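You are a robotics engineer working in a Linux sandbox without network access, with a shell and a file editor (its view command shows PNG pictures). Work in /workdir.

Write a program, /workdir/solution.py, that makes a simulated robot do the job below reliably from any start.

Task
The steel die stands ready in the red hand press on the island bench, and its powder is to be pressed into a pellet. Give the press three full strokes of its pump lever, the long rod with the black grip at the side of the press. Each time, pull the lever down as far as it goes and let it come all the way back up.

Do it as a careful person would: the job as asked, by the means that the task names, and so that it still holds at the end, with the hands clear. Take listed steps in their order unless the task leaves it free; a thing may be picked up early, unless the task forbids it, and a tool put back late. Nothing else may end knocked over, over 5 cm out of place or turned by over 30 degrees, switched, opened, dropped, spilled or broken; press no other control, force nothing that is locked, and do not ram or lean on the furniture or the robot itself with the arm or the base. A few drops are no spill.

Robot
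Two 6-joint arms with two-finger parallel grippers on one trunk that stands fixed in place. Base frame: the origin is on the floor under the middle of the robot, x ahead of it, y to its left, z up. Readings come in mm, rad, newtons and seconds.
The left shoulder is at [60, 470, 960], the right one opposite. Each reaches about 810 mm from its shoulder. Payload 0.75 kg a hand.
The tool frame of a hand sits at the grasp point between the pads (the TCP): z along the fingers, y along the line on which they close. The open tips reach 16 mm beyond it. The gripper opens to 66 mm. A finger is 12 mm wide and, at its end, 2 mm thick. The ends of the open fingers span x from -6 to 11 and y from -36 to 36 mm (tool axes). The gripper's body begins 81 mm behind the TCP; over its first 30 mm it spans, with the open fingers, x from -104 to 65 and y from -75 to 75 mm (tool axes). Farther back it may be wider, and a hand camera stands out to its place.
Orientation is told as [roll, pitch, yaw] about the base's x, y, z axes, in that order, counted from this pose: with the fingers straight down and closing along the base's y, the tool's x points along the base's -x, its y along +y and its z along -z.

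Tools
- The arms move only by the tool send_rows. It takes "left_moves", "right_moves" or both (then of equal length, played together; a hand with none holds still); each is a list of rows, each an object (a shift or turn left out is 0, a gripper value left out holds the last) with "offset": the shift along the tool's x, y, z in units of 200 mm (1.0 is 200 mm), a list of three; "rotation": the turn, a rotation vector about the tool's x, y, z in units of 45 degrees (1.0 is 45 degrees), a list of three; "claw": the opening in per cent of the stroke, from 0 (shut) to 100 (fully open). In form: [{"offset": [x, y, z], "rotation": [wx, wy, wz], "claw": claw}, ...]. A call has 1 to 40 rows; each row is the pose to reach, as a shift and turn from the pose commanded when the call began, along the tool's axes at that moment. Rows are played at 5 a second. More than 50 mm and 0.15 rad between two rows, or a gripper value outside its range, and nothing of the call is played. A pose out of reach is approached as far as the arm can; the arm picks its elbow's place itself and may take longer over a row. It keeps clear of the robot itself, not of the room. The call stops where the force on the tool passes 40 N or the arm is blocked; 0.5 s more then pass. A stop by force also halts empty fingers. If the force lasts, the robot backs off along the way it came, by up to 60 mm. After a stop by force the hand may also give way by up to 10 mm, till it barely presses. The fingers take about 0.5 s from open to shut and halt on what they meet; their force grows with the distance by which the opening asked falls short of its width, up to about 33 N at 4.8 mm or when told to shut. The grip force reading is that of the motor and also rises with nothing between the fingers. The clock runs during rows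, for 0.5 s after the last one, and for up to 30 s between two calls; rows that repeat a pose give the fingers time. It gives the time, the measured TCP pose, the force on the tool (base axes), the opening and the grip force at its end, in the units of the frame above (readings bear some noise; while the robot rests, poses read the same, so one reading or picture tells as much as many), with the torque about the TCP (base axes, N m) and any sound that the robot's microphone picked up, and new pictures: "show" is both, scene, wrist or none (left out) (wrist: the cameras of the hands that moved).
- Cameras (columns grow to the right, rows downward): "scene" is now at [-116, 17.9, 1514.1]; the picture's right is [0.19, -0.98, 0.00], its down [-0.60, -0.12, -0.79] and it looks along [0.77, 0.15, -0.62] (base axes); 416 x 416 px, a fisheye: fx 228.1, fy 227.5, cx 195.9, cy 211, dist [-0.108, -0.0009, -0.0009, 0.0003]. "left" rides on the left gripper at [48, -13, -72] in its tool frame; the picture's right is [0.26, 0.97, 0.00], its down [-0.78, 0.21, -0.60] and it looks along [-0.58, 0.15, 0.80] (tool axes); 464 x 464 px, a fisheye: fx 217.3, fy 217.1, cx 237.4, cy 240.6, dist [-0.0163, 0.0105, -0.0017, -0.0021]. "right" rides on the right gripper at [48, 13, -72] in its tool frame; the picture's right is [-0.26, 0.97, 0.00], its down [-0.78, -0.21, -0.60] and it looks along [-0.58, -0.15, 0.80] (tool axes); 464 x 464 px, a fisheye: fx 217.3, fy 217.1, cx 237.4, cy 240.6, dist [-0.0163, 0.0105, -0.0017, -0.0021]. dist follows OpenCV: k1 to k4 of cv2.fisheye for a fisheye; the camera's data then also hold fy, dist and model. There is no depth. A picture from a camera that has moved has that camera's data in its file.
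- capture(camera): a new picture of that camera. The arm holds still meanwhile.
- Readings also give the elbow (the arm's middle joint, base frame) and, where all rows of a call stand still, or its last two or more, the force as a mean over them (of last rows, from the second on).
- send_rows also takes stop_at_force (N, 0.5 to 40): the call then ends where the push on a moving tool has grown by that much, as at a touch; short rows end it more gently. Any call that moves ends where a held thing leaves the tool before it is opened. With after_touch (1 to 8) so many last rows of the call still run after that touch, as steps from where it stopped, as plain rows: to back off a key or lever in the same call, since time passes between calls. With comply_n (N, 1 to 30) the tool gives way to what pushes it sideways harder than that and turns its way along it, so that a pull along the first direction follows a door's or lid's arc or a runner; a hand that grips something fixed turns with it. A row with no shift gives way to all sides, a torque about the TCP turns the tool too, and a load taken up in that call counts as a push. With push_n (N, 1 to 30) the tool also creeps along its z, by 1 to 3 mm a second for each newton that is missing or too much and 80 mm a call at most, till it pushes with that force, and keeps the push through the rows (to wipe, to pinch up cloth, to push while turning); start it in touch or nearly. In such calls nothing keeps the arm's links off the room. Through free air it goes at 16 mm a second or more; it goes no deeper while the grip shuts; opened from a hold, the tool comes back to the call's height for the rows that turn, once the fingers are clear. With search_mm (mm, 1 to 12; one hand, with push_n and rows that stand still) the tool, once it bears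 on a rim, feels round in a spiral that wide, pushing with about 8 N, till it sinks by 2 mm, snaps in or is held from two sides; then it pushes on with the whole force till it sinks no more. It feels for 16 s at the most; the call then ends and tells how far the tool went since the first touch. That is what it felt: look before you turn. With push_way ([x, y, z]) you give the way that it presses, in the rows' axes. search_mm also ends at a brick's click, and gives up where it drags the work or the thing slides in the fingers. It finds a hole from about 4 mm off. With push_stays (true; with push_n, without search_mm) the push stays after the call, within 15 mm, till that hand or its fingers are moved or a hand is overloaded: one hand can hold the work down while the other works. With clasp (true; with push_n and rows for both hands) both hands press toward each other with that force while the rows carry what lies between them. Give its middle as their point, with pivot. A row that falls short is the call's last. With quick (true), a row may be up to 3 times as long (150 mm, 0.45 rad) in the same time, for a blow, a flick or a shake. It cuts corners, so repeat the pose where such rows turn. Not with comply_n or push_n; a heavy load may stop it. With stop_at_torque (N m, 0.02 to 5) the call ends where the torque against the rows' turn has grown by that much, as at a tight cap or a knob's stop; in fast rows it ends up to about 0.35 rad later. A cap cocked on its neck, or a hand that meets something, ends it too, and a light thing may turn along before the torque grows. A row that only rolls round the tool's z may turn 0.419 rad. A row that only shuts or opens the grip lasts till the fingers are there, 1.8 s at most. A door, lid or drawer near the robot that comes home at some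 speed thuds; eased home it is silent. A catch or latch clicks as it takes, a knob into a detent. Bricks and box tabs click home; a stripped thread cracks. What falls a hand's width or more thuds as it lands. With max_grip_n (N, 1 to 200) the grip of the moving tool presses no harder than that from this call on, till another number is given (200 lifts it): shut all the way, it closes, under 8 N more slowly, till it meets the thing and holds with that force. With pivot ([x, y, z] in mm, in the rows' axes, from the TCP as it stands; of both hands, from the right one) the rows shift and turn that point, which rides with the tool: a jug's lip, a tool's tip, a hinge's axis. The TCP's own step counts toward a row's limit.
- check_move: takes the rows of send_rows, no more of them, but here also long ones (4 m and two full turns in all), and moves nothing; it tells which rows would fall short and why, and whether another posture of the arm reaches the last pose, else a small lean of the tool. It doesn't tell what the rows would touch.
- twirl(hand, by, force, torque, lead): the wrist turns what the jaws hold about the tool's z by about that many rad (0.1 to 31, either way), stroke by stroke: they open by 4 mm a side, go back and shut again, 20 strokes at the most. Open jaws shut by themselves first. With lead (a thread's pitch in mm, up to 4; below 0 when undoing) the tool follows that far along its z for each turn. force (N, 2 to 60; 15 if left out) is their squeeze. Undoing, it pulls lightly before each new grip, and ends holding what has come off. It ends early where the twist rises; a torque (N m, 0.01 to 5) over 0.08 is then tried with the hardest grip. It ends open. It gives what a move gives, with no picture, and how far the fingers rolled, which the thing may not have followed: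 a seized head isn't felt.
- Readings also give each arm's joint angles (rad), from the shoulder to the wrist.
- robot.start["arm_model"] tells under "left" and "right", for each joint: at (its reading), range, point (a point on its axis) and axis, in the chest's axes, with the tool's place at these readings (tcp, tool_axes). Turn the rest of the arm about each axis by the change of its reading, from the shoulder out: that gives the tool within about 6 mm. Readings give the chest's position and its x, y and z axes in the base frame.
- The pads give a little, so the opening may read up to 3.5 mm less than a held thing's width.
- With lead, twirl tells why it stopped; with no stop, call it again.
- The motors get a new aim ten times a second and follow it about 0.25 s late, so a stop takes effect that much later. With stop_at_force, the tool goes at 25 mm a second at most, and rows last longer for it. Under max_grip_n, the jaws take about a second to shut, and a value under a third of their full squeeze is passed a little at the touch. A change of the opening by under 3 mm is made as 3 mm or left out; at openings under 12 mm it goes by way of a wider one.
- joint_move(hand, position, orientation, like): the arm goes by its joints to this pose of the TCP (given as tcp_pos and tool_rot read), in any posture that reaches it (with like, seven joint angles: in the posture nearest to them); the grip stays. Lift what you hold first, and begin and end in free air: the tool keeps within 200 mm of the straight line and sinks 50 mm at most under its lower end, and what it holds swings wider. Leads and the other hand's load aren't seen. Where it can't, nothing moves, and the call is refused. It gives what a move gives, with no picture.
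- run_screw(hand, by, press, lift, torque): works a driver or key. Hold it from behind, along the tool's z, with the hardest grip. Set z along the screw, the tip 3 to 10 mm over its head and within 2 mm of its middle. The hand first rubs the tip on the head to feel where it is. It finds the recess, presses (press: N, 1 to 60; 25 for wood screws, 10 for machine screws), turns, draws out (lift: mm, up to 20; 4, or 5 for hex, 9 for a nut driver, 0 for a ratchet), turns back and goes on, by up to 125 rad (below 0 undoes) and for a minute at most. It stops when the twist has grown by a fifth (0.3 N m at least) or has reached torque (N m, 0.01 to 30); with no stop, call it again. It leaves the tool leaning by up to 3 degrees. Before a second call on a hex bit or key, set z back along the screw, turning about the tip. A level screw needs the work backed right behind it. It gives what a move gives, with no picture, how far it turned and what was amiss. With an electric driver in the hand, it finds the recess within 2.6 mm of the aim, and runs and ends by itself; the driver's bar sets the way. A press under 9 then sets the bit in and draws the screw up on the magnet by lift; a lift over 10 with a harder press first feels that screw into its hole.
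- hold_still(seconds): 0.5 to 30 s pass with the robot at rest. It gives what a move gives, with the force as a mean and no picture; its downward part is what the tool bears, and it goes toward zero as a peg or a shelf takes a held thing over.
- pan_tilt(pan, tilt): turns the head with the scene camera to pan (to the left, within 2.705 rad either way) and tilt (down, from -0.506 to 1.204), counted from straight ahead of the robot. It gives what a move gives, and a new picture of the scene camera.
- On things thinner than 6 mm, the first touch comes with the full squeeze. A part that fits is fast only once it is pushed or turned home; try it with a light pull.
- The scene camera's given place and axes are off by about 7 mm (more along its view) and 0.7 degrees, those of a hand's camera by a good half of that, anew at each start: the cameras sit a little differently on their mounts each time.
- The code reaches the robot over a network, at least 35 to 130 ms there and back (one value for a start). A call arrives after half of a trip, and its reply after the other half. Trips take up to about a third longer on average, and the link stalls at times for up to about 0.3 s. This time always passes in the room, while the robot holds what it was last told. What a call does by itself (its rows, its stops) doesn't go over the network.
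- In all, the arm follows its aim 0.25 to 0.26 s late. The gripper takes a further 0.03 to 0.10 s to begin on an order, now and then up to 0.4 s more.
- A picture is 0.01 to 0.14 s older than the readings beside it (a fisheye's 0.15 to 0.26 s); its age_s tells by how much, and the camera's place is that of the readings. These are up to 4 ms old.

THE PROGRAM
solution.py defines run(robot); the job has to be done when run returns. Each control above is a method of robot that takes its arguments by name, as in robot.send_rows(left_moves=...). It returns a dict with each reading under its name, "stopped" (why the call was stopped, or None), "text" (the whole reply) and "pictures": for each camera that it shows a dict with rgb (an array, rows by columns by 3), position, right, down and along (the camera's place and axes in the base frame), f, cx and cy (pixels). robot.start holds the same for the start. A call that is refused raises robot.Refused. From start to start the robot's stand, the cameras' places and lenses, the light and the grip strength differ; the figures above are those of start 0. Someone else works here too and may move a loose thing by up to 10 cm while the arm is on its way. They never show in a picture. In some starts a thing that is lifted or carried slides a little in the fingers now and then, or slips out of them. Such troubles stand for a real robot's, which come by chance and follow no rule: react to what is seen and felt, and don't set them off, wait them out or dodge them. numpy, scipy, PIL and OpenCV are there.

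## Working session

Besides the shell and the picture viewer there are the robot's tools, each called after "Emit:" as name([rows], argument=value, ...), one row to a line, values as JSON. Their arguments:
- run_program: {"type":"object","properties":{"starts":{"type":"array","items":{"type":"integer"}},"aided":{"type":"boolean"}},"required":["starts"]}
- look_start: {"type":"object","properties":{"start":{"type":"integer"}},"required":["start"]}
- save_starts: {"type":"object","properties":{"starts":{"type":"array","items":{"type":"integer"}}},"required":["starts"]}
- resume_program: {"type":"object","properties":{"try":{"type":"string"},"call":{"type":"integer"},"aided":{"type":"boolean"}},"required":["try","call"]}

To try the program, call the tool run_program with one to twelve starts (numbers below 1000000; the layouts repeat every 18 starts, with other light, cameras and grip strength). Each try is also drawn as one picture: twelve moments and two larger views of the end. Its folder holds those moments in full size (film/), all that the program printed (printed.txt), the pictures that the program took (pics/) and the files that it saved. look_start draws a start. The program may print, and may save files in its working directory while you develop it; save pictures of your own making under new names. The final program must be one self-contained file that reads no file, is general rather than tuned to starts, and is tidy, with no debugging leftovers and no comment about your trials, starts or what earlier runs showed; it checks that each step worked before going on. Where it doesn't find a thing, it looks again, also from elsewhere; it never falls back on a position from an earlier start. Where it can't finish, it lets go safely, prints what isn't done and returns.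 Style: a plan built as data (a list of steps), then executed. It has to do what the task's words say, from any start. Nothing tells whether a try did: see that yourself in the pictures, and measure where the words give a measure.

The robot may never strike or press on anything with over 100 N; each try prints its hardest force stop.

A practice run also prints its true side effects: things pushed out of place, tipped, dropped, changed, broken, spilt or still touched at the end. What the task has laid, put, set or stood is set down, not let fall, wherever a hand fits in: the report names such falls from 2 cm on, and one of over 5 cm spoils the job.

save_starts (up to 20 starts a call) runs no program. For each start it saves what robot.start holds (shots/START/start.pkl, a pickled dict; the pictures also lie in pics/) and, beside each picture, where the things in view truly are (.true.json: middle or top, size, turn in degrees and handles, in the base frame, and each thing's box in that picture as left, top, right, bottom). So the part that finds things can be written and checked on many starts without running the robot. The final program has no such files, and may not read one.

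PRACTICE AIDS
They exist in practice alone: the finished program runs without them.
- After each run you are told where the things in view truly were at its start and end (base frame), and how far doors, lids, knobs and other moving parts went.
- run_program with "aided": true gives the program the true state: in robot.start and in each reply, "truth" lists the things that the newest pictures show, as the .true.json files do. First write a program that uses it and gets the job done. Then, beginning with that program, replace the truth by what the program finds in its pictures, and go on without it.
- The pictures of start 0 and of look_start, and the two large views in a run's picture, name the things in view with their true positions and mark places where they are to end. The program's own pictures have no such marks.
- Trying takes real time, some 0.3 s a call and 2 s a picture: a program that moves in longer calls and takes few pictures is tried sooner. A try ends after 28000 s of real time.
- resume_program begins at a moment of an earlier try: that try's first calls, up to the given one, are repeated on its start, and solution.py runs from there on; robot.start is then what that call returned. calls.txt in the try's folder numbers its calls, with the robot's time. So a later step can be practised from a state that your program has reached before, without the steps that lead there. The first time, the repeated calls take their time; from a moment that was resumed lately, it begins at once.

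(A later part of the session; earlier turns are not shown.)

Emit:
run_program(starts=[5004,5005,5006,5007,5008,5009,5010,5011,5012,5013,5014,5015])

```text
start 5004: the program ran to its end; ended at 165 s after 134 calls; force stops 0; side effects: none; picture: runs/016_start5004/film.png
truly, at the start (base frame, mm): pellet press pump handle middle [519.0, 70.0, 1182.0], turned to -0.0 degrees (shut 0.0, open 30.0); ball mill start button middle [458.0, -462.0, 986.0], slid to -0.0 (shut 0.0, open 3.0); ball mill time dial middle [450.0, -400.0, 984.0], turned to -0.0 degrees (shut 0.0, open 100.0); powder vial middle [360.0, -530.0, 930.0], turned -90.0 degrees; polished weld mount middle [360.0, 490.0, 909.0], turned -90.0 degrees; hardness tester start button middle [460.0, 585.0, 978.0], slid to -0.0 (shut 0.0, open 3.0); micro spatula middle [360.0, -374.0, 901.0], turned -84.0 degrees; indenter middle [570.0, 670.0, 1198.0], slid to 0.0 (shut 0.0, open 62.0); mill hood middle [612.0, -290.0, 1103.0], turned to -0.0 degrees (shut 0.0, open 80.0); ball mill power switch middle [456.0, -190.0, 987.0], turned to -7.0 degrees (shut -7.0, open 7.0); hardness tester load dial middle [640.0, 585.0, 1290.0], turned to -0.0 degrees (shut 0.0, open 120.0); stirring rod middle [340.0, 150.0, 903.0], turned -88.0 degrees; pellet die middle [600.0, 210.0, 1056.0], turned 90.0 degrees; pellet press ram middle [600.0, 210.0, 1016.0], slid to -0.0 (shut 0.0, open 12.0); pellet press release valve middle [456.0, 138.0, 945.0], turned to -0.0 degrees (shut 0.0, open 90.0); lab balance tare button middle [476.0, -830.0, 961.0], slid to -0.0 (shut 0.0, open 2.0)
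truly, at the end (base frame, mm): pellet press pump handle middle [519.0, 70.0, 1182.0], turned to -0.0 degrees (shut 0.0, open 30.0); ball mill start button middle [458.0, -462.0, 986.0], slid to -0.0 (shut 0.0, open 3.0); ball mill time dial middle [450.0, -400.0, 984.0], turned to -0.0 degrees (shut 0.0, open 100.0); powder vial middle [360.0, -530.0, 930.0], turned -90.0 degrees; polished weld mount middle [360.0, 490.0, 909.0], turned -90.0 degrees; micro spatula middle [360.0, -374.0, 901.0], turned -84.0 degrees; mill hood middle [612.0, -290.0, 1103.0], turned to -0.0 degrees (shut 0.0, open 80.0); ball mill power switch middle [456.0, -190.0, 987.0], turned to -7.0 degrees (shut -7.0, open 7.0); hardness tester load dial middle [640.0, 585.0, 1290.0], turned to -0.0 degrees (shut 0.0, open 120.0); stirring rod middle [340.0, 150.0, 903.0], turned -88.0 degrees; pellet die middle [600.0, 210.0, 1062.0], turned 90.0 degrees; pellet press ram middle [600.0, 210.0, 1022.0], slid to 6.1 (shut 0.0, open 12.0); pellet press release valve middle [456.0, 138.0, 945.0], turned to -0.0 degrees (shut 0.0, open 90.0); lab balance tare button middle [476.0, -830.0, 961.0], slid to -0.0 (shut 0.0, open 2.0); balance pan middle [597.0, -770.0, 993.0], turned -90.0 degrees
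truly, parts that move: pellet press pump handle turns from 0 (shut) to 30 (open) degrees: -0 at the start, -0 to 30 on the way, -0 at the end; ball mill start button slides from 0 (shut) to 3 (open) mm: -0 at the start, -0 to -0 on the way, -0 at the end; ball mill time dial turns from 0 (shut) to 100 (open) degrees: -0 at the start, -0 to -0 on the way, -0 at the end; hardness tester start button slides from 0 (shut) to 3 (open) mm: -0 at the start, -0 to -0 on the way, -0 at the end; indenter slides from 0 (shut) to 62 (open) mm: 0 at the start, 0 to 0 on the way, 0 at the end; mill hood turns from 0 (shut) to 80 (open) degrees: -0 at the start, -0 to -0 on the way, -0 at the end; ball mill power switch turns from -7 (shut) to 7 (open) degrees: -7 at the start, -7 to -7 on the way, -7 at the end; hardness tester load dial turns from 0 (shut) to 120 (open) degrees: -0 at the start, -0 to -0 on the way, -0 at the end
The lever has had 3 full strokes and is up again.

start 5005: the program ran to its end; ended at 169 s after 141 calls; force stops 0; side effects: none; picture: runs/016_start5005/film.png
truly, at the start (base frame, mm): pellet press pump handle middle [569.0, 20.0, 1182.0], turned to -0.0 degrees (shut 0.0, open 30.0); ball mill time dial middle [500.0, -450.0, 984.0], turned to 0.0 degrees (shut 0.0, open 100.0); polished weld mount middle [410.0, 440.0, 909.0], turned -90.0 degrees; ball mill start button middle [508.0, -512.0, 986.0], slid to -0.0 (shut 0.0, open 3.0); powder vial middle [410.0, -580.0, 930.0], turned -90.0 degrees; hardness tester start button middle [510.0, 535.0, 978.0], slid to -0.0 (shut 0.0, open 3.0); micro spatula middle [410.0, -424.0, 901.0], turned -84.0 degrees; ball mill power switch middle [506.0, -240.0, 987.0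], turned to -7.0 degrees (shut -7.0, open 7.0); indenter middle [620.0, 620.0, 1198.0], slid to 0.0 (shut 0.0, open 62.0); mill hood middle [662.0, -340.0, 1103.0], turned to -0.0 degrees (shut 0.0, open 80.0); hardness tester load dial middle [690.0, 535.0, 1290.0], turned to 0.0 degrees (shut 0.0, open 120.0); milling jar middle [410.0, -120.0, 929.0], turned -90.0 degrees
truly, at the end (base frame, mm): pellet press pump handle middle [569.0, 20.0, 1182.0], turned to -0.0 degrees (shut 0.0, open 30.0); ball mill time dial middle [500.0, -450.0, 984.0], turned to 0.0 degrees (shut 0.0, open 100.0); ball mill start button middle [508.0, -512.0, 986.0], slid to -0.0 (shut 0.0, open 3.0); powder vial middle [410.0, -580.0, 930.0], turned -90.0 degrees; micro spatula middle [410.0, -424.0, 901.0], turned -84.0 degrees; ball mill power switch middle [506.0, -240.0, 987.0], turned to -7.0 degrees (shut -7.0, open 7.0); mill hood middle [662.0, -340.0, 1103.0], turned to -0.0 degrees (shut 0.0, open 80.0); hardness tester load dial middle [690.0, 535.0, 1290.0], turned to 0.0 degrees (shut 0.0, open 120.0); milling jar middle [410.0, -120.0, 929.0], turned -90.0 degrees
truly, parts that move: pellet press pump handle turns from 0 (shut) to 30 (open) degrees: -0 at the start, -0 to 30 on the way, -0 at the end; ball mill time dial turns from 0 (shut) to 100 (open) degrees: 0 at the start, 0 to 0 on the way, 0 at the end; ball mill start button slides from 0 (shut) to 3 (open) mm: -0 at the start, -0 to -0 on the way, -0 at the end; hardness tester start button slides from 0 (shut) to 3 (open) mm: -0 at the start, -0 to -0 on the way, -0 at the end; ball mill power switch turns from -7 (shut) to 7 (open) degrees: -7 at the start, -7 to -7 on the way, -7 at the end; indenter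 slides from 0 (shut) to 62 (open) mm: 0 at the start, 0 to 0 on the way, 0 at the end; mill hood turns from 0 (shut) to 80 (open) degrees: -0 at the start, -0 to -0 on the way, -0 at the end; hardness tester load dial turns from 0 (shut) to 120 (open) degrees: 0 at the start, 0 to 0 on the way, 0 at the end
The lever has had 3 full strokes and is up again.

start 5006: the program ran to its end; ended at 169 s after 141 calls; force stops 1, the hardest at 42 N; side effects: none; picture: runs/016_start5006/film.png
truly, at the start (base frame, mm): pellet press pump handle middle [619.0, 20.0, 1182.0], turned to -0.0 degrees (shut 0.0, open 30.0); polished weld mount middle [460.0, 440.0, 909.0], turned -90.0 degrees; powder vial middle [460.0, -580.0, 930.0], turned -90.0 degrees; ball mill time dial middle [550.0, -450.0, 984.0], turned to -0.0 degrees (shut 0.0, open 100.0); micro spatula middle [460.0, -424.0, 901.0], turned -84.0 degrees; ball mill start button middle [558.0, -512.0, 986.0], slid to -0.0 (shut 0.0, open 3.0); hardness tester start button middle [560.0, 535.0, 978.0], slid to -0.0 (shut 0.0, open 3.0); indenter middle [670.0, 620.0, 1198.0], slid to 0.0 (shut 0.0, open 62.0); mill hood middle [712.0, -340.0, 1103.0], turned to -0.0 degrees (shut 0.0, open 80.0)
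truly, at the end (base frame, mm): pellet press pump handle middle [619.0, 20.0, 1182.0], turned to -0.0 degrees (shut 0.0, open 30.0); polished weld mount middle [460.0, 440.0, 909.0], turned -90.0 degrees; powder vial middle [460.0, -580.0, 930.0], turned -90.0 degrees; ball mill time dial middle [550.0, -450.0, 984.0], turned to -0.0 degrees (shut 0.0, open 100.0); micro spatula middle [460.0, -424.0, 901.0], turned -84.0 degrees; ball mill start button middle [558.0, -512.0, 986.0], slid to -0.0 (shut 0.0, open 3.0); ball mill power switch middle [556.0, -240.0, 987.0], turned to -7.0 degrees (shut -7.0, open 7.0); mill hood middle [712.0, -340.0, 1103.0], turned to -0.0 degrees (shut 0.0, open 80.0)
truly, parts that move: pellet press pump handle turns from 0 (shut) to 30 (open) degrees: -0 at the start, -0 to 30 on the way, -0 at the end; ball mill time dial turns from 0 (shut) to 100 (open) degrees: -0 at the start, -0 to -0 on the way, -0 at the end; ball mill start button slides from 0 (shut) to 3 (open) mm: -0 at the start, -0 to -0 on the way, -0 at the end; hardness tester start button slides from 0 (shut) to 3 (open) mm: -0 at the start, -0 to -0 on the way, -0 at the end; indenter slides from 0 (shut) to 62 (open) mm: 0 at the start, 0 to 0 on the way, 0 at the end; mill hood turns from 0 (shut) to 80 (open) degrees: -0 at the start, -0 to -0 on the way, -0 at the end; pellet press ram slides from 0 (shut) to 12 (open) mm: -0 at the start, -0 to 6.1 on the way, 6.1 at the end; ball mill power switch turns from -7 (shut) to 7 (open) degrees: -7 at the start, -7 to -7 on the way, -7 at the end
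The lever has had 3 full strokes and is up again.

start 5007: the program ran to its end; ended at 174 s after 143 calls; force stops 0; side effects: none; picture: runs/016_start5007/film.png
truly, at the start (base frame, mm): pellet press pump handle middle [519.0, 70.0, 1182.0], turned to -0.0 degrees (shut 0.0, open 30.0); ball mill start button middle [458.0, -462.0, 986.0], slid to -0.0 (shut 0.0, open 3.0); ball mill time dial middle [450.0, -400.0, 984.0], turned to -0.0 degrees (shut 0.0, open 100.0); powder vial middle [360.0, -530.0, 930.0], turned -90.0 degrees; polished weld mount middle [360.0, 490.0, 909.0], turned -90.0 degrees; hardness tester start button middle [460.0, 585.0, 978.0], slid to -0.0 (shut 0.0, open 3.0); micro spatula middle [360.0, -374.0, 901.0], turned -84.0 degrees; indenter middle [570.0, 670.0, 1198.0], slid to 0.0 (shut 0.0, open 62.0); mill hood middle [612.0, -290.0, 1103.0], turned to -0.0 degrees (shut 0.0, open 80.0); hardness tester power switch middle [457.0, 758.0, 979.0], turned to -7.0 degrees (shut -7.0, open 7.0); hardness tester load dial middle [640.0, 585.0, 1290.0], turned to 0.0 degrees (shut 0.0, open 120.0); stirring rod middle [340.0, 150.0, 903.0], turned -88.0 degrees; pellet die middle [600.0, 210.0, 1056.0], turned 90.0 degrees; pellet press ram middle [600.0, 210.0, 1016.0], slid to -0.0 (shut 0.0, open 12.0); pellet press release valve middle [456.0, 138.0, 945.0], turned to -0.0 degrees (shut 0.0, open 90.0)
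truly, at the end (base frame, mm): pellet press pump handle middle [519.0, 70.0, 1182.0], turned to -0.0 degrees (shut 0.0, open 30.0); ball mill start button middle [458.0, -462.0, 986.0], slid to -0.0 (shut 0.0, open 3.0); ball mill time dial middle [450.0, -400.0, 984.0], turned to -0.0 degrees (shut 0.0, open 100.0); powder vial middle [360.0, -530.0, 930.0], turned -90.0 degrees; polished weld mount middle [360.0, 490.0, 909.0], turned -90.0 degrees; micro spatula middle [360.0, -374.0, 901.0], turned -84.0 degrees; ball mill power switch middle [456.0, -190.0, 987.0], turned to -7.0 degrees (shut -7.0, open 7.0); mill hood middle [612.0, -290.0, 1103.0], turned to -0.0 degrees (shut 0.0, open 80.0); hardness tester power switch middle [457.0, 758.0, 979.0], turned to -7.0 degrees (shut -7.0, open 7.0); hardness tester load dial middle [640.0, 585.0, 1290.0], turned to 0.0 degrees (shut 0.0, open 120.0); stirring rod middle [340.0, 150.0, 903.0], turned -88.0 degrees; pellet die middle [600.0, 210.0, 1062.0], turned 90.0 degrees; pellet press ram middle [600.0, 210.0, 1022.0], slid to 6.1 (shut 0.0, open 12.0); pellet press release valve middle [456.0, 138.0, 945.0], turned to -0.0 degrees (shut 0.0, open 90.0)
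truly, parts that move: pellet press pump handle turns from 0 (shut) to 30 (open) degrees: -0 at the start, -0 to 30 on the way, -0 at the end; ball mill start button slides from 0 (shut) to 3 (open) mm: -0 at the start, -0 to -0 on the way, -0 at the end; ball mill time dial turns from 0 (shut) to 100 (open) degrees: -0 at the start, -0 to -0 on the way, -0 at the end; hardness tester start button slides from 0 (shut) to 3 (open) mm: -0 at the start, -0 to -0 on the way, -0 at the end; indenter slides from 0 (shut) to 62 (open) mm: 0 at the start, 0 to 0 on the way, 0 at the end; mill hood turns from 0 (shut) to 80 (open) degrees: -0 at the start, -0 to -0 on the way, -0 at the end; hardness tester power switch turns from -7 (shut) to 7 (open) degrees: -7 at the start, -7 to -7 on the way, -7 at the end; hardness tester load dial turns from 0 (shut) to 120 (open) degrees: 0 at the start, 0 to 0 on the way, 0 at the end
The lever has had 3 full strokes and is up again.

start 5008: the program ran to its end; ended at 179 s after 148 calls; force stops 0; side effects: none; picture: runs/016_start5008/film.png
truly, at the start (base frame, mm): pellet press pump handle middle [569.0, 20.0, 1182.0], turned to -0.0 degrees (shut 0.0, open 30.0); ball mill time dial middle [500.0, -450.0, 984.0], turned to -0.0 degrees (shut 0.0, open 100.0); ball mill start button middle [508.0, -512.0, 986.0], slid to -0.0 (shut 0.0, open 3.0); polished weld mount middle [410.0, 440.0, 909.0], turned -90.0 degrees; powder vial middle [410.0, -580.0, 930.0], turned -90.0 degrees; micro spatula middle [410.0, -424.0, 901.0], turned -84.0 degrees; hardness tester start button middle [510.0, 535.0, 978.0], slid to -0.0 (shut 0.0, open 3.0); indenter middle [620.0, 620.0, 1198.0], slid to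 0.0 (shut 0.0, open 62.0); mill hood middle [662.0, -340.0, 1103.0], turned to -0.0 degrees (shut 0.0, open 80.0); hardness tester load dial middle [690.0, 535.0, 1290.0], turned to 0.0 degrees (shut 0.0, open 120.0); milling jar middle [410.0, -120.0, 929.0], turned -90.0 degrees
truly, at the end (base frame, mm): pellet press pump handle middle [569.0, 20.0, 1182.0], turned to -0.0 degrees (shut 0.0, open 30.0); ball mill time dial middle [500.0, -450.0, 984.0], turned to -0.0 degrees (shut 0.0, open 100.0); polished weld mount middle [410.0, 440.0, 909.0], turned -90.0 degrees; ball mill start button middle [508.0, -512.0, 986.0], slid to -0.0 (shut 0.0, open 3.0); powder vial middle [410.0, -580.0, 930.0], turned -90.0 degrees; micro spatula middle [410.0, -424.0, 901.0], turned -84.0 degrees; ball mill power switch middle [506.0, -240.0, 987.0], turned to -7.0 degrees (shut -7.0, open 7.0); mill hood middle [662.0, -340.0, 1103.0], turned to -0.0 degrees (shut 0.0, open 80.0); hardness tester load dial middle [690.0, 535.0, 1290.0], turned to 0.0 degrees (shut 0.0, open 120.0); milling jar middle [410.0, -120.0, 929.0], turned -90.0 degrees
truly, parts that move: pellet press pump handle turns from 0 (shut) to 30 (open) degrees: -0 at the start, -0 to 30 on the way, -0 at the end; ball mill time dial turns from 0 (shut) to 100 (open) degrees: -0 at the start, -0 to -0 on the way, -0 at the end; ball mill start button slides from 0 (shut) to 3 (open) mm: -0 at the start, -0 to -0 on the way, -0 at the end; hardness tester start button slides from 0 (shut) to 3 (open) mm: -0 at the start, -0 to -0 on the way, -0 at the end; indenter slides from 0 (shut) to 62 (open) mm: 0 at the start, 0 to 0 on the way, 0 at the end; mill hood turns from 0 (shut) to 80 (open) degrees: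 -0 at the start, -0 to -0 on the way, -0 at the end; hardness tester load dial turns from 0 (shut) to 120 (open) degrees: 0 at the start, 0 to 0 on the way, 0 at the end; pellet press release valve turns from 0 (shut) to 90 (open) degrees: -0 at the start, -0 to -0 on the way, -0 at the end
The lever has had 3 full strokes and is up again.

start 5009: the program ran to its end; ended at 181 s after 141 calls; force stops 0; side effects: none; picture: runs/016_start5009/film.png
truly, at the start (base frame, mm): pellet press pump handle middle [619.0, 20.0, 1182.0], turned to -0.0 degrees (shut 0.0, open 30.0); polished weld mount middle [460.0, 440.0, 909.0], turned -90.0 degrees; powder vial middle [460.0, -580.0, 930.0], turned -90.0 degrees; ball mill time dial middle [550.0, -450.0, 984.0], turned to -0.0 degrees (shut 0.0, open 100.0); micro spatula middle [460.0, -424.0, 901.0], turned -84.0 degrees; ball mill start button middle [558.0, -512.0, 986.0], slid to -0.0 (shut 0.0, open 3.0); hardness tester start button middle [560.0, 535.0, 978.0], slid to -0.0 (shut 0.0, open 3.0); ball mill power switch middle [556.0, -240.0, 987.0], turned to -7.0 degrees (shut -7.0, open 7.0); indenter middle [670.0, 620.0, 1198.0], slid to 0.0 (shut 0.0, open 62.0); mill hood middle [712.0, -340.0, 1103.0], turned to -0.0 degrees (shut 0.0, open 80.0); milling jar middle [460.0, -120.0, 929.0], turned -90.0 degrees
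truly, at the end (base frame, mm): pellet press pump handle middle [619.0, 20.0, 1182.0], turned to -0.0 degrees (shut 0.0, open 30.0); powder vial middle [460.0, -580.0, 930.0], turned -90.0 degrees; ball mill time dial middle [550.0, -450.0, 984.0], turned to -0.0 degrees (shut 0.0, open 100.0); micro spatula middle [460.0, -424.0, 901.0], turned -84.0 degrees; ball mill start button middle [558.0, -512.0, 986.0], slid to -0.0 (shut 0.0, open 3.0); ball mill power switch middle [556.0, -240.0, 987.0], turned to -7.0 degrees (shut -7.0, open 7.0); mill hood middle [712.0, -340.0, 1103.0], turned to -0.0 degrees (shut 0.0, open 80.0); milling jar middle [460.0, -120.0, 929.0], turned -90.0 degrees
truly, parts that move: pellet press pump handle turns from 0 (shut) to 30 (open) degrees: -0 at the start, -0 to 30 on the way, -0 at the end; ball mill time dial turns from 0 (shut) to 100 (open) degrees: -0 at the start, -0 to -0 on the way, -0 at the end; ball mill start button slides from 0 (shut) to 3 (open) mm: -0 at the start, -0 to -0 on the way, -0 at the end; hardness tester start button slides from 0 (shut) to 3 (open) mm: -0 at the start, -0 to -0 on the way, -0 at the end; ball mill power switch turns from -7 (shut) to 7 (open) degrees: -7 at the start, -7 to -7 on the way, -7 at the end; indenter slides from 0 (shut) to 62 (open) mm: 0 at the start, 0 to 0 on the way, 0 at the end; mill hood turns from 0 (shut) to 80 (open) degrees: -0 at the start, -0 to -0 on the way, -0 at the end; pellet press ram slides from 0 (shut) to 12 (open) mm: -0 at the start, -0 to 6.1 on the way, 6.1 at the end
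The lever has had 3 full strokes and is up again.

start 5010: the program ran to its end; ended at 164 s after 133 calls; force stops 0; side effects: none; picture: runs/016_start5010/film.png
truly, at the start (base frame, mm): pellet press pump handle middle [519.0, 70.0, 1182.0], turned to -0.0 degrees (shut 0.0, open 30.0); ball mill start button middle [458.0, -462.0, 986.0], slid to -0.0 (shut 0.0, open 3.0); ball mill time dial middle [450.0, -400.0, 984.0], turned to -0.0 degrees (shut 0.0, open 100.0); powder vial middle [360.0, -530.0, 930.0], turned -90.0 degrees; polished weld mount middle [360.0, 490.0, 909.0], turned -90.0 degrees; hardness tester start button middle [460.0, 585.0, 978.0], slid to -0.0 (shut 0.0, open 3.0); micro spatula middle [360.0, -374.0, 901.0], turned -84.0 degrees; indenter middle [570.0, 670.0, 1198.0], slid to 0.0 (shut 0.0, open 62.0); ball mill power switch middle [456.0, -190.0, 987.0], turned to -7.0 degrees (shut -7.0, open 7.0); mill hood middle [612.0, -290.0, 1103.0], turned to -0.0 degrees (shut 0.0, open 80.0); hardness tester load dial middle [640.0, 585.0, 1290.0], turned to 0.0 degrees (shut 0.0, open 120.0); stirring rod middle [340.0, 150.0, 903.0], turned -88.0 degrees; pellet die middle [600.0, 210.0, 1056.0], turned 90.0 degrees; pellet press ram middle [600.0, 210.0, 1016.0], slid to -0.0 (shut 0.0, open 12.0); pellet press release valve middle [456.0, 138.0, 945.0], turned to -0.0 degrees (shut 0.0, open 90.0)
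truly, at the end (base frame, mm): pellet press pump handle middle [519.0, 70.0, 1182.0], turned to -0.0 degrees (shut 0.0, open 30.0); ball mill start button middle [458.0, -462.0, 986.0], slid to -0.0 (shut 0.0, open 3.0); ball mill time dial middle [450.0, -400.0, 984.0], turned to -0.0 degrees (shut 0.0, open 100.0); powder vial middle [360.0, -530.0, 930.0], turned -90.0 degrees; micro spatula middle [360.0, -374.0, 901.0], turned -84.0 degrees; ball mill power switch middle [456.0, -190.0, 987.0], turned to -7.0 degrees (shut -7.0, open 7.0); mill hood middle [612.0, -290.0, 1103.0], turned to -0.0 degrees (shut 0.0, open 80.0); hardness tester load dial middle [640.0, 585.0, 1290.0], turned to 0.0 degrees (shut 0.0, open 120.0); stirring rod middle [340.0, 150.0, 903.0], turned -88.0 degrees; pellet die middle [600.0, 210.0, 1062.0], turned 90.0 degrees; pellet press ram middle [600.0, 210.0, 1022.0], slid to 6.1 (shut 0.0, open 12.0); pellet press release valve middle [456.0, 138.0, 945.0], turned to -0.0 degrees (shut 0.0, open 90.0)
truly, parts that move: pellet press pump handle turns from 0 (shut) to 30 (open) degrees: -0 at the start, -0 to 30 on the way, -0 at the end; ball mill start button slides from 0 (shut) to 3 (open) mm: -0 at the start, -0 to -0 on the way, -0 at the end; ball mill time dial turns from 0 (shut) to 100 (open) degrees: -0 at the start, -0 to -0 on the way, -0 at the end; hardness tester start button slides from 0 (shut) to 3 (open) mm: -0 at the start, -0 to -0 on the way, -0 at the end; indenter slides from 0 (shut) to 62 (open) mm: 0 at the start, 0 to 0 on the way, 0 at the end; ball mill power switch turns from -7 (shut) to 7 (open) degrees: -7 at the start, -7 to -7 on the way, -7 at the end; mill hood turns from 0 (shut) to 80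 (open) degrees: -0 at the start, -0 to -0 on the way, -0 at the end; hardness tester load dial turns from 0 (shut) to 120 (open) degrees: 0 at the start, 0 to 0 on the way, 0 at the end
The lever has had 3 full strokes and is up again.

start 5011: the program ran to its end; ended at 185 s after 143 calls; force stops 0; side effects: none; picture: runs/016_start5011/film.png
truly, at the start (base frame, mm): pellet press pump handle middle [569.0, 20.0, 1182.0], turned to -0.0 degrees (shut 0.0, open 30.0); ball mill time dial middle [500.0, -450.0, 984.0], turned to -0.0 degrees (shut 0.0, open 100.0); ball mill start button middle [508.0, -512.0, 986.0], slid to -0.0 (shut 0.0, open 3.0); polished weld mount middle [410.0, 440.0, 909.0], turned -90.0 degrees; powder vial middle [410.0, -580.0, 930.0], turned -90.0 degrees; micro spatula middle [410.0, -424.0, 901.0], turned -84.0 degrees; hardness tester start button middle [510.0, 535.0, 978.0], slid to -0.0 (shut 0.0, open 3.0); ball mill power switch middle [506.0, -240.0, 987.0], turned to -7.0 degrees (shut -7.0, open 7.0); indenter middle [620.0, 620.0, 1198.0], slid to 0.0 (shut 0.0, open 62.0); mill hood middle [662.0, -340.0, 1103.0], turned to -0.0 degrees (shut 0.0, open 80.0); hardness tester load dial middle [690.0, 535.0, 1290.0], turned to 0.0 degrees (shut 0.0, open 120.0); milling jar middle [410.0, -120.0, 929.0], turned -90.0 degrees
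truly, at the end (base frame, mm): pellet press pump handle middle [569.0, 20.0, 1182.0], turned to -0.0 degrees (shut 0.0, open 30.0); ball mill time dial middle [500.0, -450.0, 984.0], turned to -0.0 degrees (shut 0.0, open 100.0); polished weld mount middle [410.0, 440.0, 909.0], turned -90.0 degrees; ball mill start button middle [508.0, -512.0, 986.0], slid to -0.0 (shut 0.0, open 3.0); powder vial middle [410.0, -580.0, 930.0], turned -90.0 degrees; hardness tester start button middle [510.0, 535.0, 978.0], slid to -0.0 (shut 0.0, open 3.0); micro spatula middle [410.0, -424.0, 901.0], turned -84.0 degrees; ball mill power switch middle [506.0, -240.0, 987.0], turned to -7.0 degrees (shut -7.0, open 7.0); indenter middle [620.0, 620.0, 1198.0], slid to 0.0 (shut 0.0, open 62.0); mill hood middle [662.0, -340.0, 1103.0], turned to -0.0 degrees (shut 0.0, open 80.0); hardness tester load dial middle [690.0, 535.0, 1290.0], turned to 0.0 degrees (shut 0.0, open 120.0); milling jar middle [410.0, -120.0, 929.0], turned -90.0 degrees
truly, parts that move: pellet press pump handle turns from 0 (shut) to 30 (open) degrees: -0 at the start, -0 to 30 on the way, -0 at the end; ball mill time dial turns from 0 (shut) to 100 (open) degrees: -0 at the start, -0 to -0 on the way, -0 at the end; ball mill start button slides from 0 (shut) to 3 (open) mm: -0 at the start, -0 to -0 on the way, -0 at the end; hardness tester start button slides from 0 (shut) to 3 (open) mm: -0 at the start, -0 to -0 on the way, -0 at the end; ball mill power switch turns from -7 (shut) to 7 (open) degrees: -7 at the start, -7 to -7 on the way, -7 at the end; indenter slides from 0 (shut) to 62 (open) mm: 0 at the start, 0 to 0 on the way, 0 at the end; mill hood turns from 0 (shut) to 80 (open)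 degrees: -0 at the start, -0 to -0 on the way, -0 at the end; hardness tester load dial turns from 0 (shut) to 120 (open) degrees: 0 at the start, 0 to 0 on the way, 0 at the end
The lever has had 3 full strokes and is up again.

start 5012: the program ran to its end; ended at 173 s after 142 calls; force stops 0; side effects: none; picture: runs/016_start5012/film.png
truly, at the start (base frame, mm): pellet press pump handle middle [619.0, 20.0, 1182.0], turned to -0.0 degrees (shut 0.0, open 30.0); polished weld mount middle [460.0, 440.0, 909.0], turned -90.0 degrees; powder vial middle [460.0, -580.0, 930.0], turned -90.0 degrees; ball mill time dial middle [550.0, -450.0, 984.0], turned to -0.0 degrees (shut 0.0, open 100.0); micro spatula middle [460.0, -424.0, 901.0], turned -84.0 degrees; ball mill start button middle [558.0, -512.0, 986.0], slid to -0.0 (shut 0.0, open 3.0); hardness tester start button middle [560.0, 535.0, 978.0], slid to -0.0 (shut 0.0, open 3.0); indenter middle [670.0, 620.0, 1198.0], slid to 0.0 (shut 0.0, open 62.0); mill hood middle [712.0, -340.0, 1103.0], turned to -0.0 degrees (shut 0.0, open 80.0); milling jar middle [460.0, -120.0, 929.0], turned -90.0 degrees
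truly, at the end (base frame, mm): pellet press pump handle middle [619.0, 20.0, 1182.0], turned to -0.0 degrees (shut 0.0, open 30.0); polished weld mount middle [460.0, 440.0, 909.0], turned -90.0 degrees; powder vial middle [460.0, -580.0, 930.0], turned -90.0 degrees; ball mill time dial middle [550.0, -450.0, 984.0], turned to -0.0 degrees (shut 0.0, open 100.0); micro spatula middle [460.0, -424.0, 901.0], turned -84.0 degrees; ball mill start button middle [558.0, -512.0, 986.0], slid to -0.0 (shut 0.0, open 3.0); ball mill power switch middle [556.0, -240.0, 987.0], turned to -7.0 degrees (shut -7.0, open 7.0); indenter middle [670.0, 620.0, 1198.0], slid to 0.0 (shut 0.0, open 62.0); mill hood middle [712.0, -340.0, 1103.0], turned to -0.0 degrees (shut 0.0, open 80.0); milling jar middle [460.0, -120.0, 929.0], turned -90.0 degrees
truly, parts that move: pellet press pump handle turns from 0 (shut) to 30 (open) degrees: -0 at the start, -0 to 30 on the way, -0 at the end; ball mill time dial turns from 0 (shut) to 100 (open) degrees: -0 at the start, -0 to -0 on the way, -0 at the end; ball mill start button slides from 0 (shut) to 3 (open) mm: -0 at the start, -0 to -0 on the way, -0 at the end; hardness tester start button slides from 0 (shut) to 3 (open) mm: -0 at the start, -0 to -0 on the way, -0 at the end; indenter slides from 0 (shut) to 62 (open) mm: 0 at the start, 0 to 0 on the way, 0 at the end; mill hood turns from 0 (shut) to 80 (open) degrees: -0 at the start, -0 to -0 on the way, -0 at the end; pellet press release valve turns from 0 (shut) to 90 (open) degrees: -0 at the start, -0 to -0 on the way, -0 at the end; pellet press ram slides from 0 (shut) to 12 (open) mm: -0 at the start, -0 to 6.1 on the way, 6.1 at the end
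The lever has had 3 full strokes and is up again.

start 5013: the program ran to its end; ended at 185 s after 146 calls; force stops 0; side effects: none; picture: runs/016_start5013/film.png
truly, at the start (base frame, mm): pellet press pump handle middle [519.0, 70.0, 1182.0], turned to -0.0 degrees (shut 0.0, open 30.0); ball mill start button middle [458.0, -462.0, 986.0], slid to -0.0 (shut 0.0, open 3.0); ball mill time dial middle [450.0, -400.0, 984.0], turned to -0.0 degrees (shut 0.0, open 100.0); powder vial middle [360.0, -530.0, 930.0], turned -90.0 degrees; polished weld mount middle [360.0, 490.0, 909.0], turned -90.0 degrees; hardness tester start button middle [460.0, 585.0, 978.0], slid to -0.0 (shut 0.0, open 3.0); micro spatula middle [360.0, -374.0, 901.0], turned -84.0 degrees; indenter middle [570.0, 670.0, 1198.0], slid to 0.0 (shut 0.0, open 62.0); ball mill power switch middle [456.0, -190.0, 987.0], turned to -7.0 degrees (shut -7.0, open 7.0); mill hood middle [612.0, -290.0, 1103.0], turned to -0.0 degrees (shut 0.0, open 80.0); hardness tester load dial middle [640.0, 585.0, 1290.0], turned to -0.0 degrees (shut 0.0, open 120.0); stirring rod middle [340.0, 150.0, 903.0], turned -88.0 degrees; pellet die middle [600.0, 210.0, 1056.0], turned 90.0 degrees; pellet press ram middle [600.0, 210.0, 1016.0], slid to -0.0 (shut 0.0, open 12.0); pellet press release valve middle [456.0, 138.0, 945.0], turned to -0.0 degrees (shut 0.0, open 90.0)
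truly, at the end (base frame, mm): pellet press pump handle middle [519.0, 70.0, 1182.0], turned to -0.0 degrees (shut 0.0, open 30.0); ball mill start button middle [458.0, -462.0, 986.0], slid to -0.0 (shut 0.0, open 3.0); ball mill time dial middle [450.0, -400.0, 984.0], turned to -0.0 degrees (shut 0.0, open 100.0); powder vial middle [360.0, -530.0, 930.0], turned -90.0 degrees; polished weld mount middle [360.0, 490.0, 909.0], turned -90.0 degrees; micro spatula middle [360.0, -374.0, 901.0], turned -84.0 degrees; ball mill power switch middle [456.0, -190.0, 987.0], turned to -7.0 degrees (shut -7.0, open 7.0); mill hood middle [612.0, -290.0, 1103.0], turned to -0.0 degrees (shut 0.0, open 80.0); hardness tester load dial middle [640.0, 585.0, 1290.0], turned to -0.0 degrees (shut 0.0, open 120.0); stirring rod middle [340.0, 150.0, 903.0], turned -88.0 degrees; pellet die middle [600.0, 210.0, 1062.0], turned 90.0 degrees; pellet press ram middle [600.0, 210.0, 1022.0], slid to 6.1 (shut 0.0, open 12.0); pellet press release valve middle [456.0, 138.0, 945.0], turned to -0.0 degrees (shut 0.0, open 90.0)
truly, parts that move: pellet press pump handle turns from 0 (shut) to 30 (open) degrees: -0 at the start, -0 to 30 on the way, -0 at the end; ball mill start button slides from 0 (shut) to 3 (open) mm: -0 at the start, -0 to -0 on the way, -0 at the end; ball mill time dial turns from 0 (shut) to 100 (open) degrees: -0 at the start, -0 to -0 on the way, -0 at the end; hardness tester start button slides from 0 (shut) to 3 (open) mm: -0 at the start, -0 to -0 on the way, -0 at the end; indenter slides from 0 (shut) to 62 (open) mm: 0 at the start, 0 to 0 on the way, 0 at the end; ball mill power switch turns from -7 (shut) to 7 (open) degrees: -7 at the start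, -7 to -7 on the way, -7 at the end; mill hood turns from 0 (shut) to 80 (open) degrees: -0 at the start, -0 to -0 on the way, -0 at the end; hardness tester load dial turns from 0 (shut) to 120 (open) degrees: -0 at the start, -0 to -0 on the way, -0 at the end
The lever has had 3 full strokes and is up again.

start 5014: the program ran to its end; ended at 186 s after 147 calls; force stops 1, the hardest at 47 N; side effects: none; picture: runs/016_start5014/film.png
truly, at the start (base frame, mm): pellet press pump handle middle [569.0, 20.0, 1182.0], turned to -0.0 degrees (shut 0.0, open 30.0); ball mill time dial middle [500.0, -450.0, 984.0], turned to -0.0 degrees (shut 0.0, open 100.0); polished weld mount middle [410.0, 440.0, 909.0], turned -90.0 degrees; ball mill start button middle [508.0, -512.0, 986.0], slid to -0.0 (shut 0.0, open 3.0); powder vial middle [410.0, -580.0, 930.0], turned -90.0 degrees; hardness tester start button middle [510.0, 535.0, 978.0], slid to -0.0 (shut 0.0, open 3.0); micro spatula middle [410.0, -424.0, 901.0], turned -84.0 degrees; ball mill power switch middle [506.0, -240.0, 987.0], turned to -7.0 degrees (shut -7.0, open 7.0); indenter middle [620.0, 620.0, 1198.0], slid to 0.0 (shut 0.0, open 62.0); hardness tester power switch middle [507.0, 708.0, 979.0], turned to -7.0 degrees (shut -7.0, open 7.0); mill hood middle [662.0, -340.0, 1103.0], turned to -0.0 degrees (shut 0.0, open 80.0); hardness tester load dial middle [690.0, 535.0, 1290.0], turned to -0.0 degrees (shut 0.0, open 120.0); milling jar middle [410.0, -120.0, 929.0], turned -90.0 degrees
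truly, at the end (base frame, mm): pellet press pump handle middle [569.0, 20.0, 1182.0], turned to -0.0 degrees (shut 0.0, open 30.0); ball mill time dial middle [500.0, -450.0, 984.0], turned to -0.0 degrees (shut 0.0, open 100.0); ball mill start button middle [508.0, -512.0, 986.0], slid to -0.0 (shut 0.0, open 3.0); powder vial middle [410.0, -580.0, 930.0], turned -90.0 degrees; micro spatula middle [410.0, -424.0, 901.0], turned -84.0 degrees; ball mill power switch middle [506.0, -240.0, 987.0], turned to -7.0 degrees (shut -7.0, open 7.0); mill hood middle [662.0, -340.0, 1103.0], turned to -0.0 degrees (shut 0.0, open 80.0); hardness tester load dial middle [690.0, 535.0, 1290.0], turned to -0.0 degrees (shut 0.0, open 120.0); milling jar middle [410.0, -120.0, 929.0], turned -90.0 degrees
truly, parts that move: pellet press pump handle turns from 0 (shut) to 30 (open) degrees: -0 at the start, -0 to 30 on the way, -0 at the end; ball mill time dial turns from 0 (shut) to 100 (open) degrees: -0 at the start, -0 to -0 on the way, -0 at the end; ball mill start button slides from 0 (shut) to 3 (open) mm: -0 at the start, -0 to -0 on the way, -0 at the end; hardness tester start button slides from 0 (shut) to 3 (open) mm: -0 at the start, -0 to -0 on the way, -0 at the end; ball mill power switch turns from -7 (shut) to 7 (open) degrees: -7 at the start, -7 to -7 on the way, -7 at the end; indenter slides from 0 (shut) to 62 (open) mm: 0 at the start, 0 to 0 on the way, 0 at the end; hardness tester power switch turns from -7 (shut) to 7 (open) degrees: -7 at the start, -7 to -7 on the way, -7 at the end; mill hood turns from 0 (shut) to 80 (open) degrees: -0 at the start, -0 to -0 on the way, -0 at the end
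The lever has had 3 full strokes and is up again.

start 5015: the program ran to its end; ended at 178 s after 140 calls; force stops 0; side effects: none; picture: runs/016_start5015/film.png
truly, at the start (base frame, mm): pellet press pump handle middle [619.0, 20.0, 1182.0], turned to -0.0 degrees (shut 0.0, open 30.0); polished weld mount middle [460.0, 440.0, 909.0], turned -90.0 degrees; powder vial middle [460.0, -580.0, 930.0], turned -90.0 degrees; ball mill time dial middle [550.0, -450.0, 984.0], turned to -0.0 degrees (shut 0.0, open 100.0); micro spatula middle [460.0, -424.0, 901.0], turned -84.0 degrees; ball mill start button middle [558.0, -512.0, 986.0], slid to -0.0 (shut 0.0, open 3.0); hardness tester start button middle [560.0, 535.0, 978.0], slid to -0.0 (shut 0.0, open 3.0); ball mill power switch middle [556.0, -240.0, 987.0], turned to -7.0 degrees (shut -7.0, open 7.0); hardness tester power switch middle [557.0, 708.0, 979.0], turned to -7.0 degrees (shut -7.0, open 7.0); indenter middle [670.0, 620.0, 1198.0], slid to 0.0 (shut 0.0, open 62.0); mill hood middle [712.0, -340.0, 1103.0], turned to -0.0 degrees (shut 0.0, open 80.0); milling jar middle [460.0, -120.0, 929.0], turned -90.0 degrees
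truly, at the end (base frame, mm): pellet press pump handle middle [619.0, 20.0, 1182.0], turned to -0.0 degrees (shut 0.0, open 30.0); powder vial middle [460.0, -580.0, 930.0], turned -90.0 degrees; ball mill time dial middle [550.0, -450.0, 984.0], turned to -0.0 degrees (shut 0.0, open 100.0); micro spatula middle [460.0, -424.0, 901.0], turned -84.0 degrees; ball mill start button middle [558.0, -512.0, 986.0], slid to -0.0 (shut 0.0, open 3.0); ball mill power switch middle [556.0, -240.0, 987.0], turned to -7.0 degrees (shut -7.0, open 7.0); mill hood middle [712.0, -340.0, 1103.0], turned to -0.0 degrees (shut 0.0, open 80.0); milling jar middle [460.0, -120.0, 929.0], turned -90.0 degrees
truly, parts that move: pellet press pump handle turns from 0 (shut) to 30 (open) degrees: -0 at the start, -0 to 30 on the way, -0 at the end; ball mill time dial turns from 0 (shut) to 100 (open) degrees: -0 at the start, -0 to -0 on the way, -0 at the end; ball mill start button slides from 0 (shut) to 3 (open) mm: -0 at the start, -0 to -0 on the way, -0 at the end; hardness tester start button slides from 0 (shut) to 3 (open) mm: -0 at the start, -0 to -0 on the way, -0 at the end; ball mill power switch turns from -7 (shut) to 7 (open) degrees: -7 at the start, -7 to -7 on the way, -7 at the end; hardness tester power switch turns from -7 (shut) to 7 (open) degrees: -7 at the start, -7 to -7 on the way, -7 at the end; indenter slides from 0 (shut) to 62 (open) mm: 0 at the start, 0 to 0 on the way, 0 at the end; mill hood turns from 0 (shut) to 80 (open) degrees: -0 at the start, -0 to -0 on the way, -0 at the end
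The lever has had 3 full strokes and is up again.
```

```bash
cd /workdir && cmp solution.py dev/main.py && echo same; ls runs/016_start5014 runs/016_start5014/film | head -40; ls runs/016_start5014/pics | head -30; sed -n 1,12p runs/016_start5014/calls.txt | cut -c1-400; cat runs/016_start50*/printed.txt
```

```text
same
runs/016_start5014:
calls.txt
film
film.png
pics
printed.txt
solution.py

runs/016_start5014/film:
00_0s.png
01_17s.png
02_29s.png
03_46s.png
04_62s.png
05_74s.png
06_92s.png
07_102s.png
08_120s.png
09_142s.png
10_159s.png
11_186s.png
000_left.json
000_left.png
000_right.json
000_right.png
000_scene.json
000_scene.png
004_left.json
004_left.png
012_left.json
012_left.png
017_left.json
017_left.png
021_left.json
021_left.png
025_left.json
025_left.png
077_left.json
077_left.png
080_left.json
080_left.png
121_left.json
121_left.png
159_left.json
159_left.png
1 4.4 s joint_move
2 6.7 s send_rows
3 6.8 s capture
4 8.5 s send_rows
5 9.8 s send_rows
6 11.0 s send_rows
7 12.2 s send_rows
8 13.6 s send_rows
9 14.6 s send_rows
10 14.8 s capture
11 16.2 s send_rows
12 17.4 s send_rows
The lever has had 3 full strokes and is up again.
The lever has had 3 full strokes and is up again.
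The lever has had 3 full strokes and is up again.
The lever has had 3 full strokes and is up again.
The lever has had 3 full strokes and is up again.
The lever has had 3 full strokes and is up again.
The lever has had 3 full strokes and is up again.
The lever has had 3 full strokes and is up again.
The lever has had 3 full strokes and is up again.
The lever has had 3 full strokes and is up again.
The lever has had 3 full strokes and is up again.
The lever has had 3 full strokes and is up again.
```

View /workdir/runs/016_start5014/film.png

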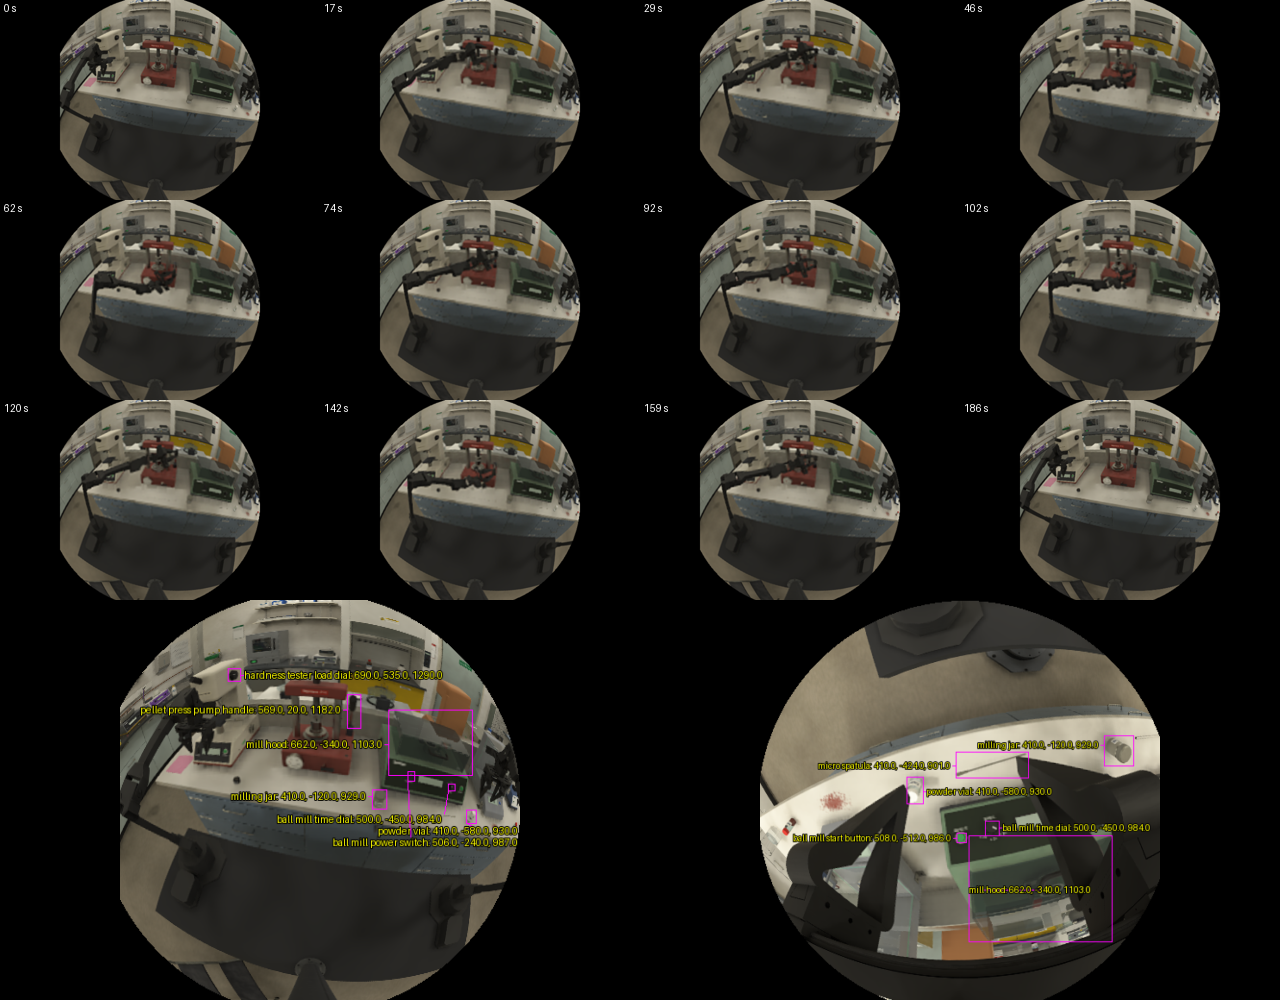

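```bash
cd /workdir && cat > dev/probe.py <<'EOF'
def run(robot):
    rows = [{"offset": [-0.4 * k / 12, -1.2 * k / 12, 0]} for k in range(1, 13)]
    robot.send_rows(left_moves=rows, show="none")
    reply = robot.capture(camera="left")
    for thing in reply.get("truth", []):
        if "ram" in str(thing) or "die" in str(thing):
            print(str(thing)[:250])
EOF
cp dev/probe.py solution.py; for s in 5005 5008 5011 5014; do tail -n 1 runs/016_start$s/calls.txt; done
```

```text
141 168.7 s joint_move
148 178.7 s joint_move
143 184.4 s joint_move
147 186.1 s joint_move
```

Emit:
resume_program(try="016_start5005", call=141, aided=true)

```text
start 5005: the program ran to its end; ended at 172 s after 2 calls; force stops 0; side effects: none; picture: runs/017_start5005/film.png
truly, at the start (base frame, mm): pellet press pump handle middle [569.0, 20.0, 1182.0], turned to -0.0 degrees (shut 0.0, open 30.0); ball mill time dial middle [500.0, -450.0, 984.0], turned to 0.0 degrees (shut 0.0, open 100.0); polished weld mount middle [410.0, 440.0, 909.0], turned -90.0 degrees; ball mill start button middle [508.0, -512.0, 986.0], slid to -0.0 (shut 0.0, open 3.0); powder vial middle [410.0, -580.0, 930.0], turned -90.0 degrees; hardness tester start button middle [510.0, 535.0, 978.0], slid to -0.0 (shut 0.0, open 3.0); micro spatula middle [410.0, -424.0, 901.0], turned -84.0 degrees; ball mill power switch middle [506.0, -240.0, 987.0], turned to -7.0 degrees (shut -7.0, open 7.0); indenter middle [620.0, 620.0, 1198.0], slid to 0.0 (shut 0.0, open 62.0); mill hood middle [662.0, -340.0, 1103.0], turned to -0.0 degrees (shut 0.0, open 80.0); hardness tester load dial middle [690.0, 535.0, 1290.0], turned to 0.0 degrees (shut 0.0, open 120.0); milling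 jar middle [410.0, -120.0, 929.0], turned -90.0 degrees
truly, at the end (base frame, mm): pellet press pump handle middle [569.0, 20.0, 1182.0], turned to -0.0 degrees (shut 0.0, open 30.0); ball mill time dial middle [500.0, -450.0, 984.0], turned to 0.0 degrees (shut 0.0, open 100.0); ball mill start button middle [508.0, -512.0, 986.0], slid to -0.0 (shut 0.0, open 3.0); powder vial middle [410.0, -580.0, 930.0], turned -90.0 degrees; pellet press release valve middle [506.0, 88.0, 945.0], turned to -0.0 degrees (shut 0.0, open 90.0); stirring rod middle [390.0, 100.0, 903.0], turned -88.0 degrees; micro spatula middle [410.0, -424.0, 901.0], turned -84.0 degrees; pellet die middle [650.0, 160.0, 1062.0], turned 90.0 degrees; pellet press ram middle [650.0, 160.0, 1022.0], slid to 6.1 (shut 0.0, open 12.0); polished weld mount middle [410.0, 440.0, 909.0], turned -90.0 degrees; ball mill power switch middle [506.0, -240.0, 987.0], turned to -7.0 degrees (shut -7.0, open 7.0); mill hood middle [662.0, -340.0, 1103.0], turned to -0.0 degrees (shut 0.0, open 80.0); milling jar middle [410.0, -120.0, 929.0], turned -90.0 degrees
truly, parts that move: pellet press pump handle turns from 0 (shut) to 30 (open) degrees: -0 at the start, -0 to 30 on the way, -0 at the end; ball mill time dial turns from 0 (shut) to 100 (open) degrees: 0 at the start, 0 to 0 on the way, 0 at the end; ball mill start button slides from 0 (shut) to 3 (open) mm: -0 at the start, -0 to -0 on the way, -0 at the end; hardness tester start button slides from 0 (shut) to 3 (open) mm: -0 at the start, -0 to -0 on the way, -0 at the end; ball mill power switch turns from -7 (shut) to 7 (open) degrees: -7 at the start, -7 to -7 on the way, -7 at the end; indenter slides from 0 (shut) to 62 (open) mm: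 0 at the start, 0 to 0 on the way, 0 at the end; mill hood turns from 0 (shut) to 80 (open) degrees: -0 at the start, -0 to -0 on the way, -0 at the end; hardness tester load dial turns from 0 (shut) to 120 (open) degrees: 0 at the start, 0 to 0 on the way, 0 at the end
{'name': 'pellet die', 'centre': [650.0, 160.0, 1062.0], 'size': [54.0, 54.0, 70.0], 'yaw': 90.0, 'tilt': 0, 'foot_top_z': [1027.0, 1097.0]}
{'name': 'pellet press ram', 'centre': [650.0, 160.0, 1022.0], 'moves': 'slides', 'axis': [0.0, 0.0, 1.0], 'now': 6.1, 'shut_open': [0.0, 12.0]}
```

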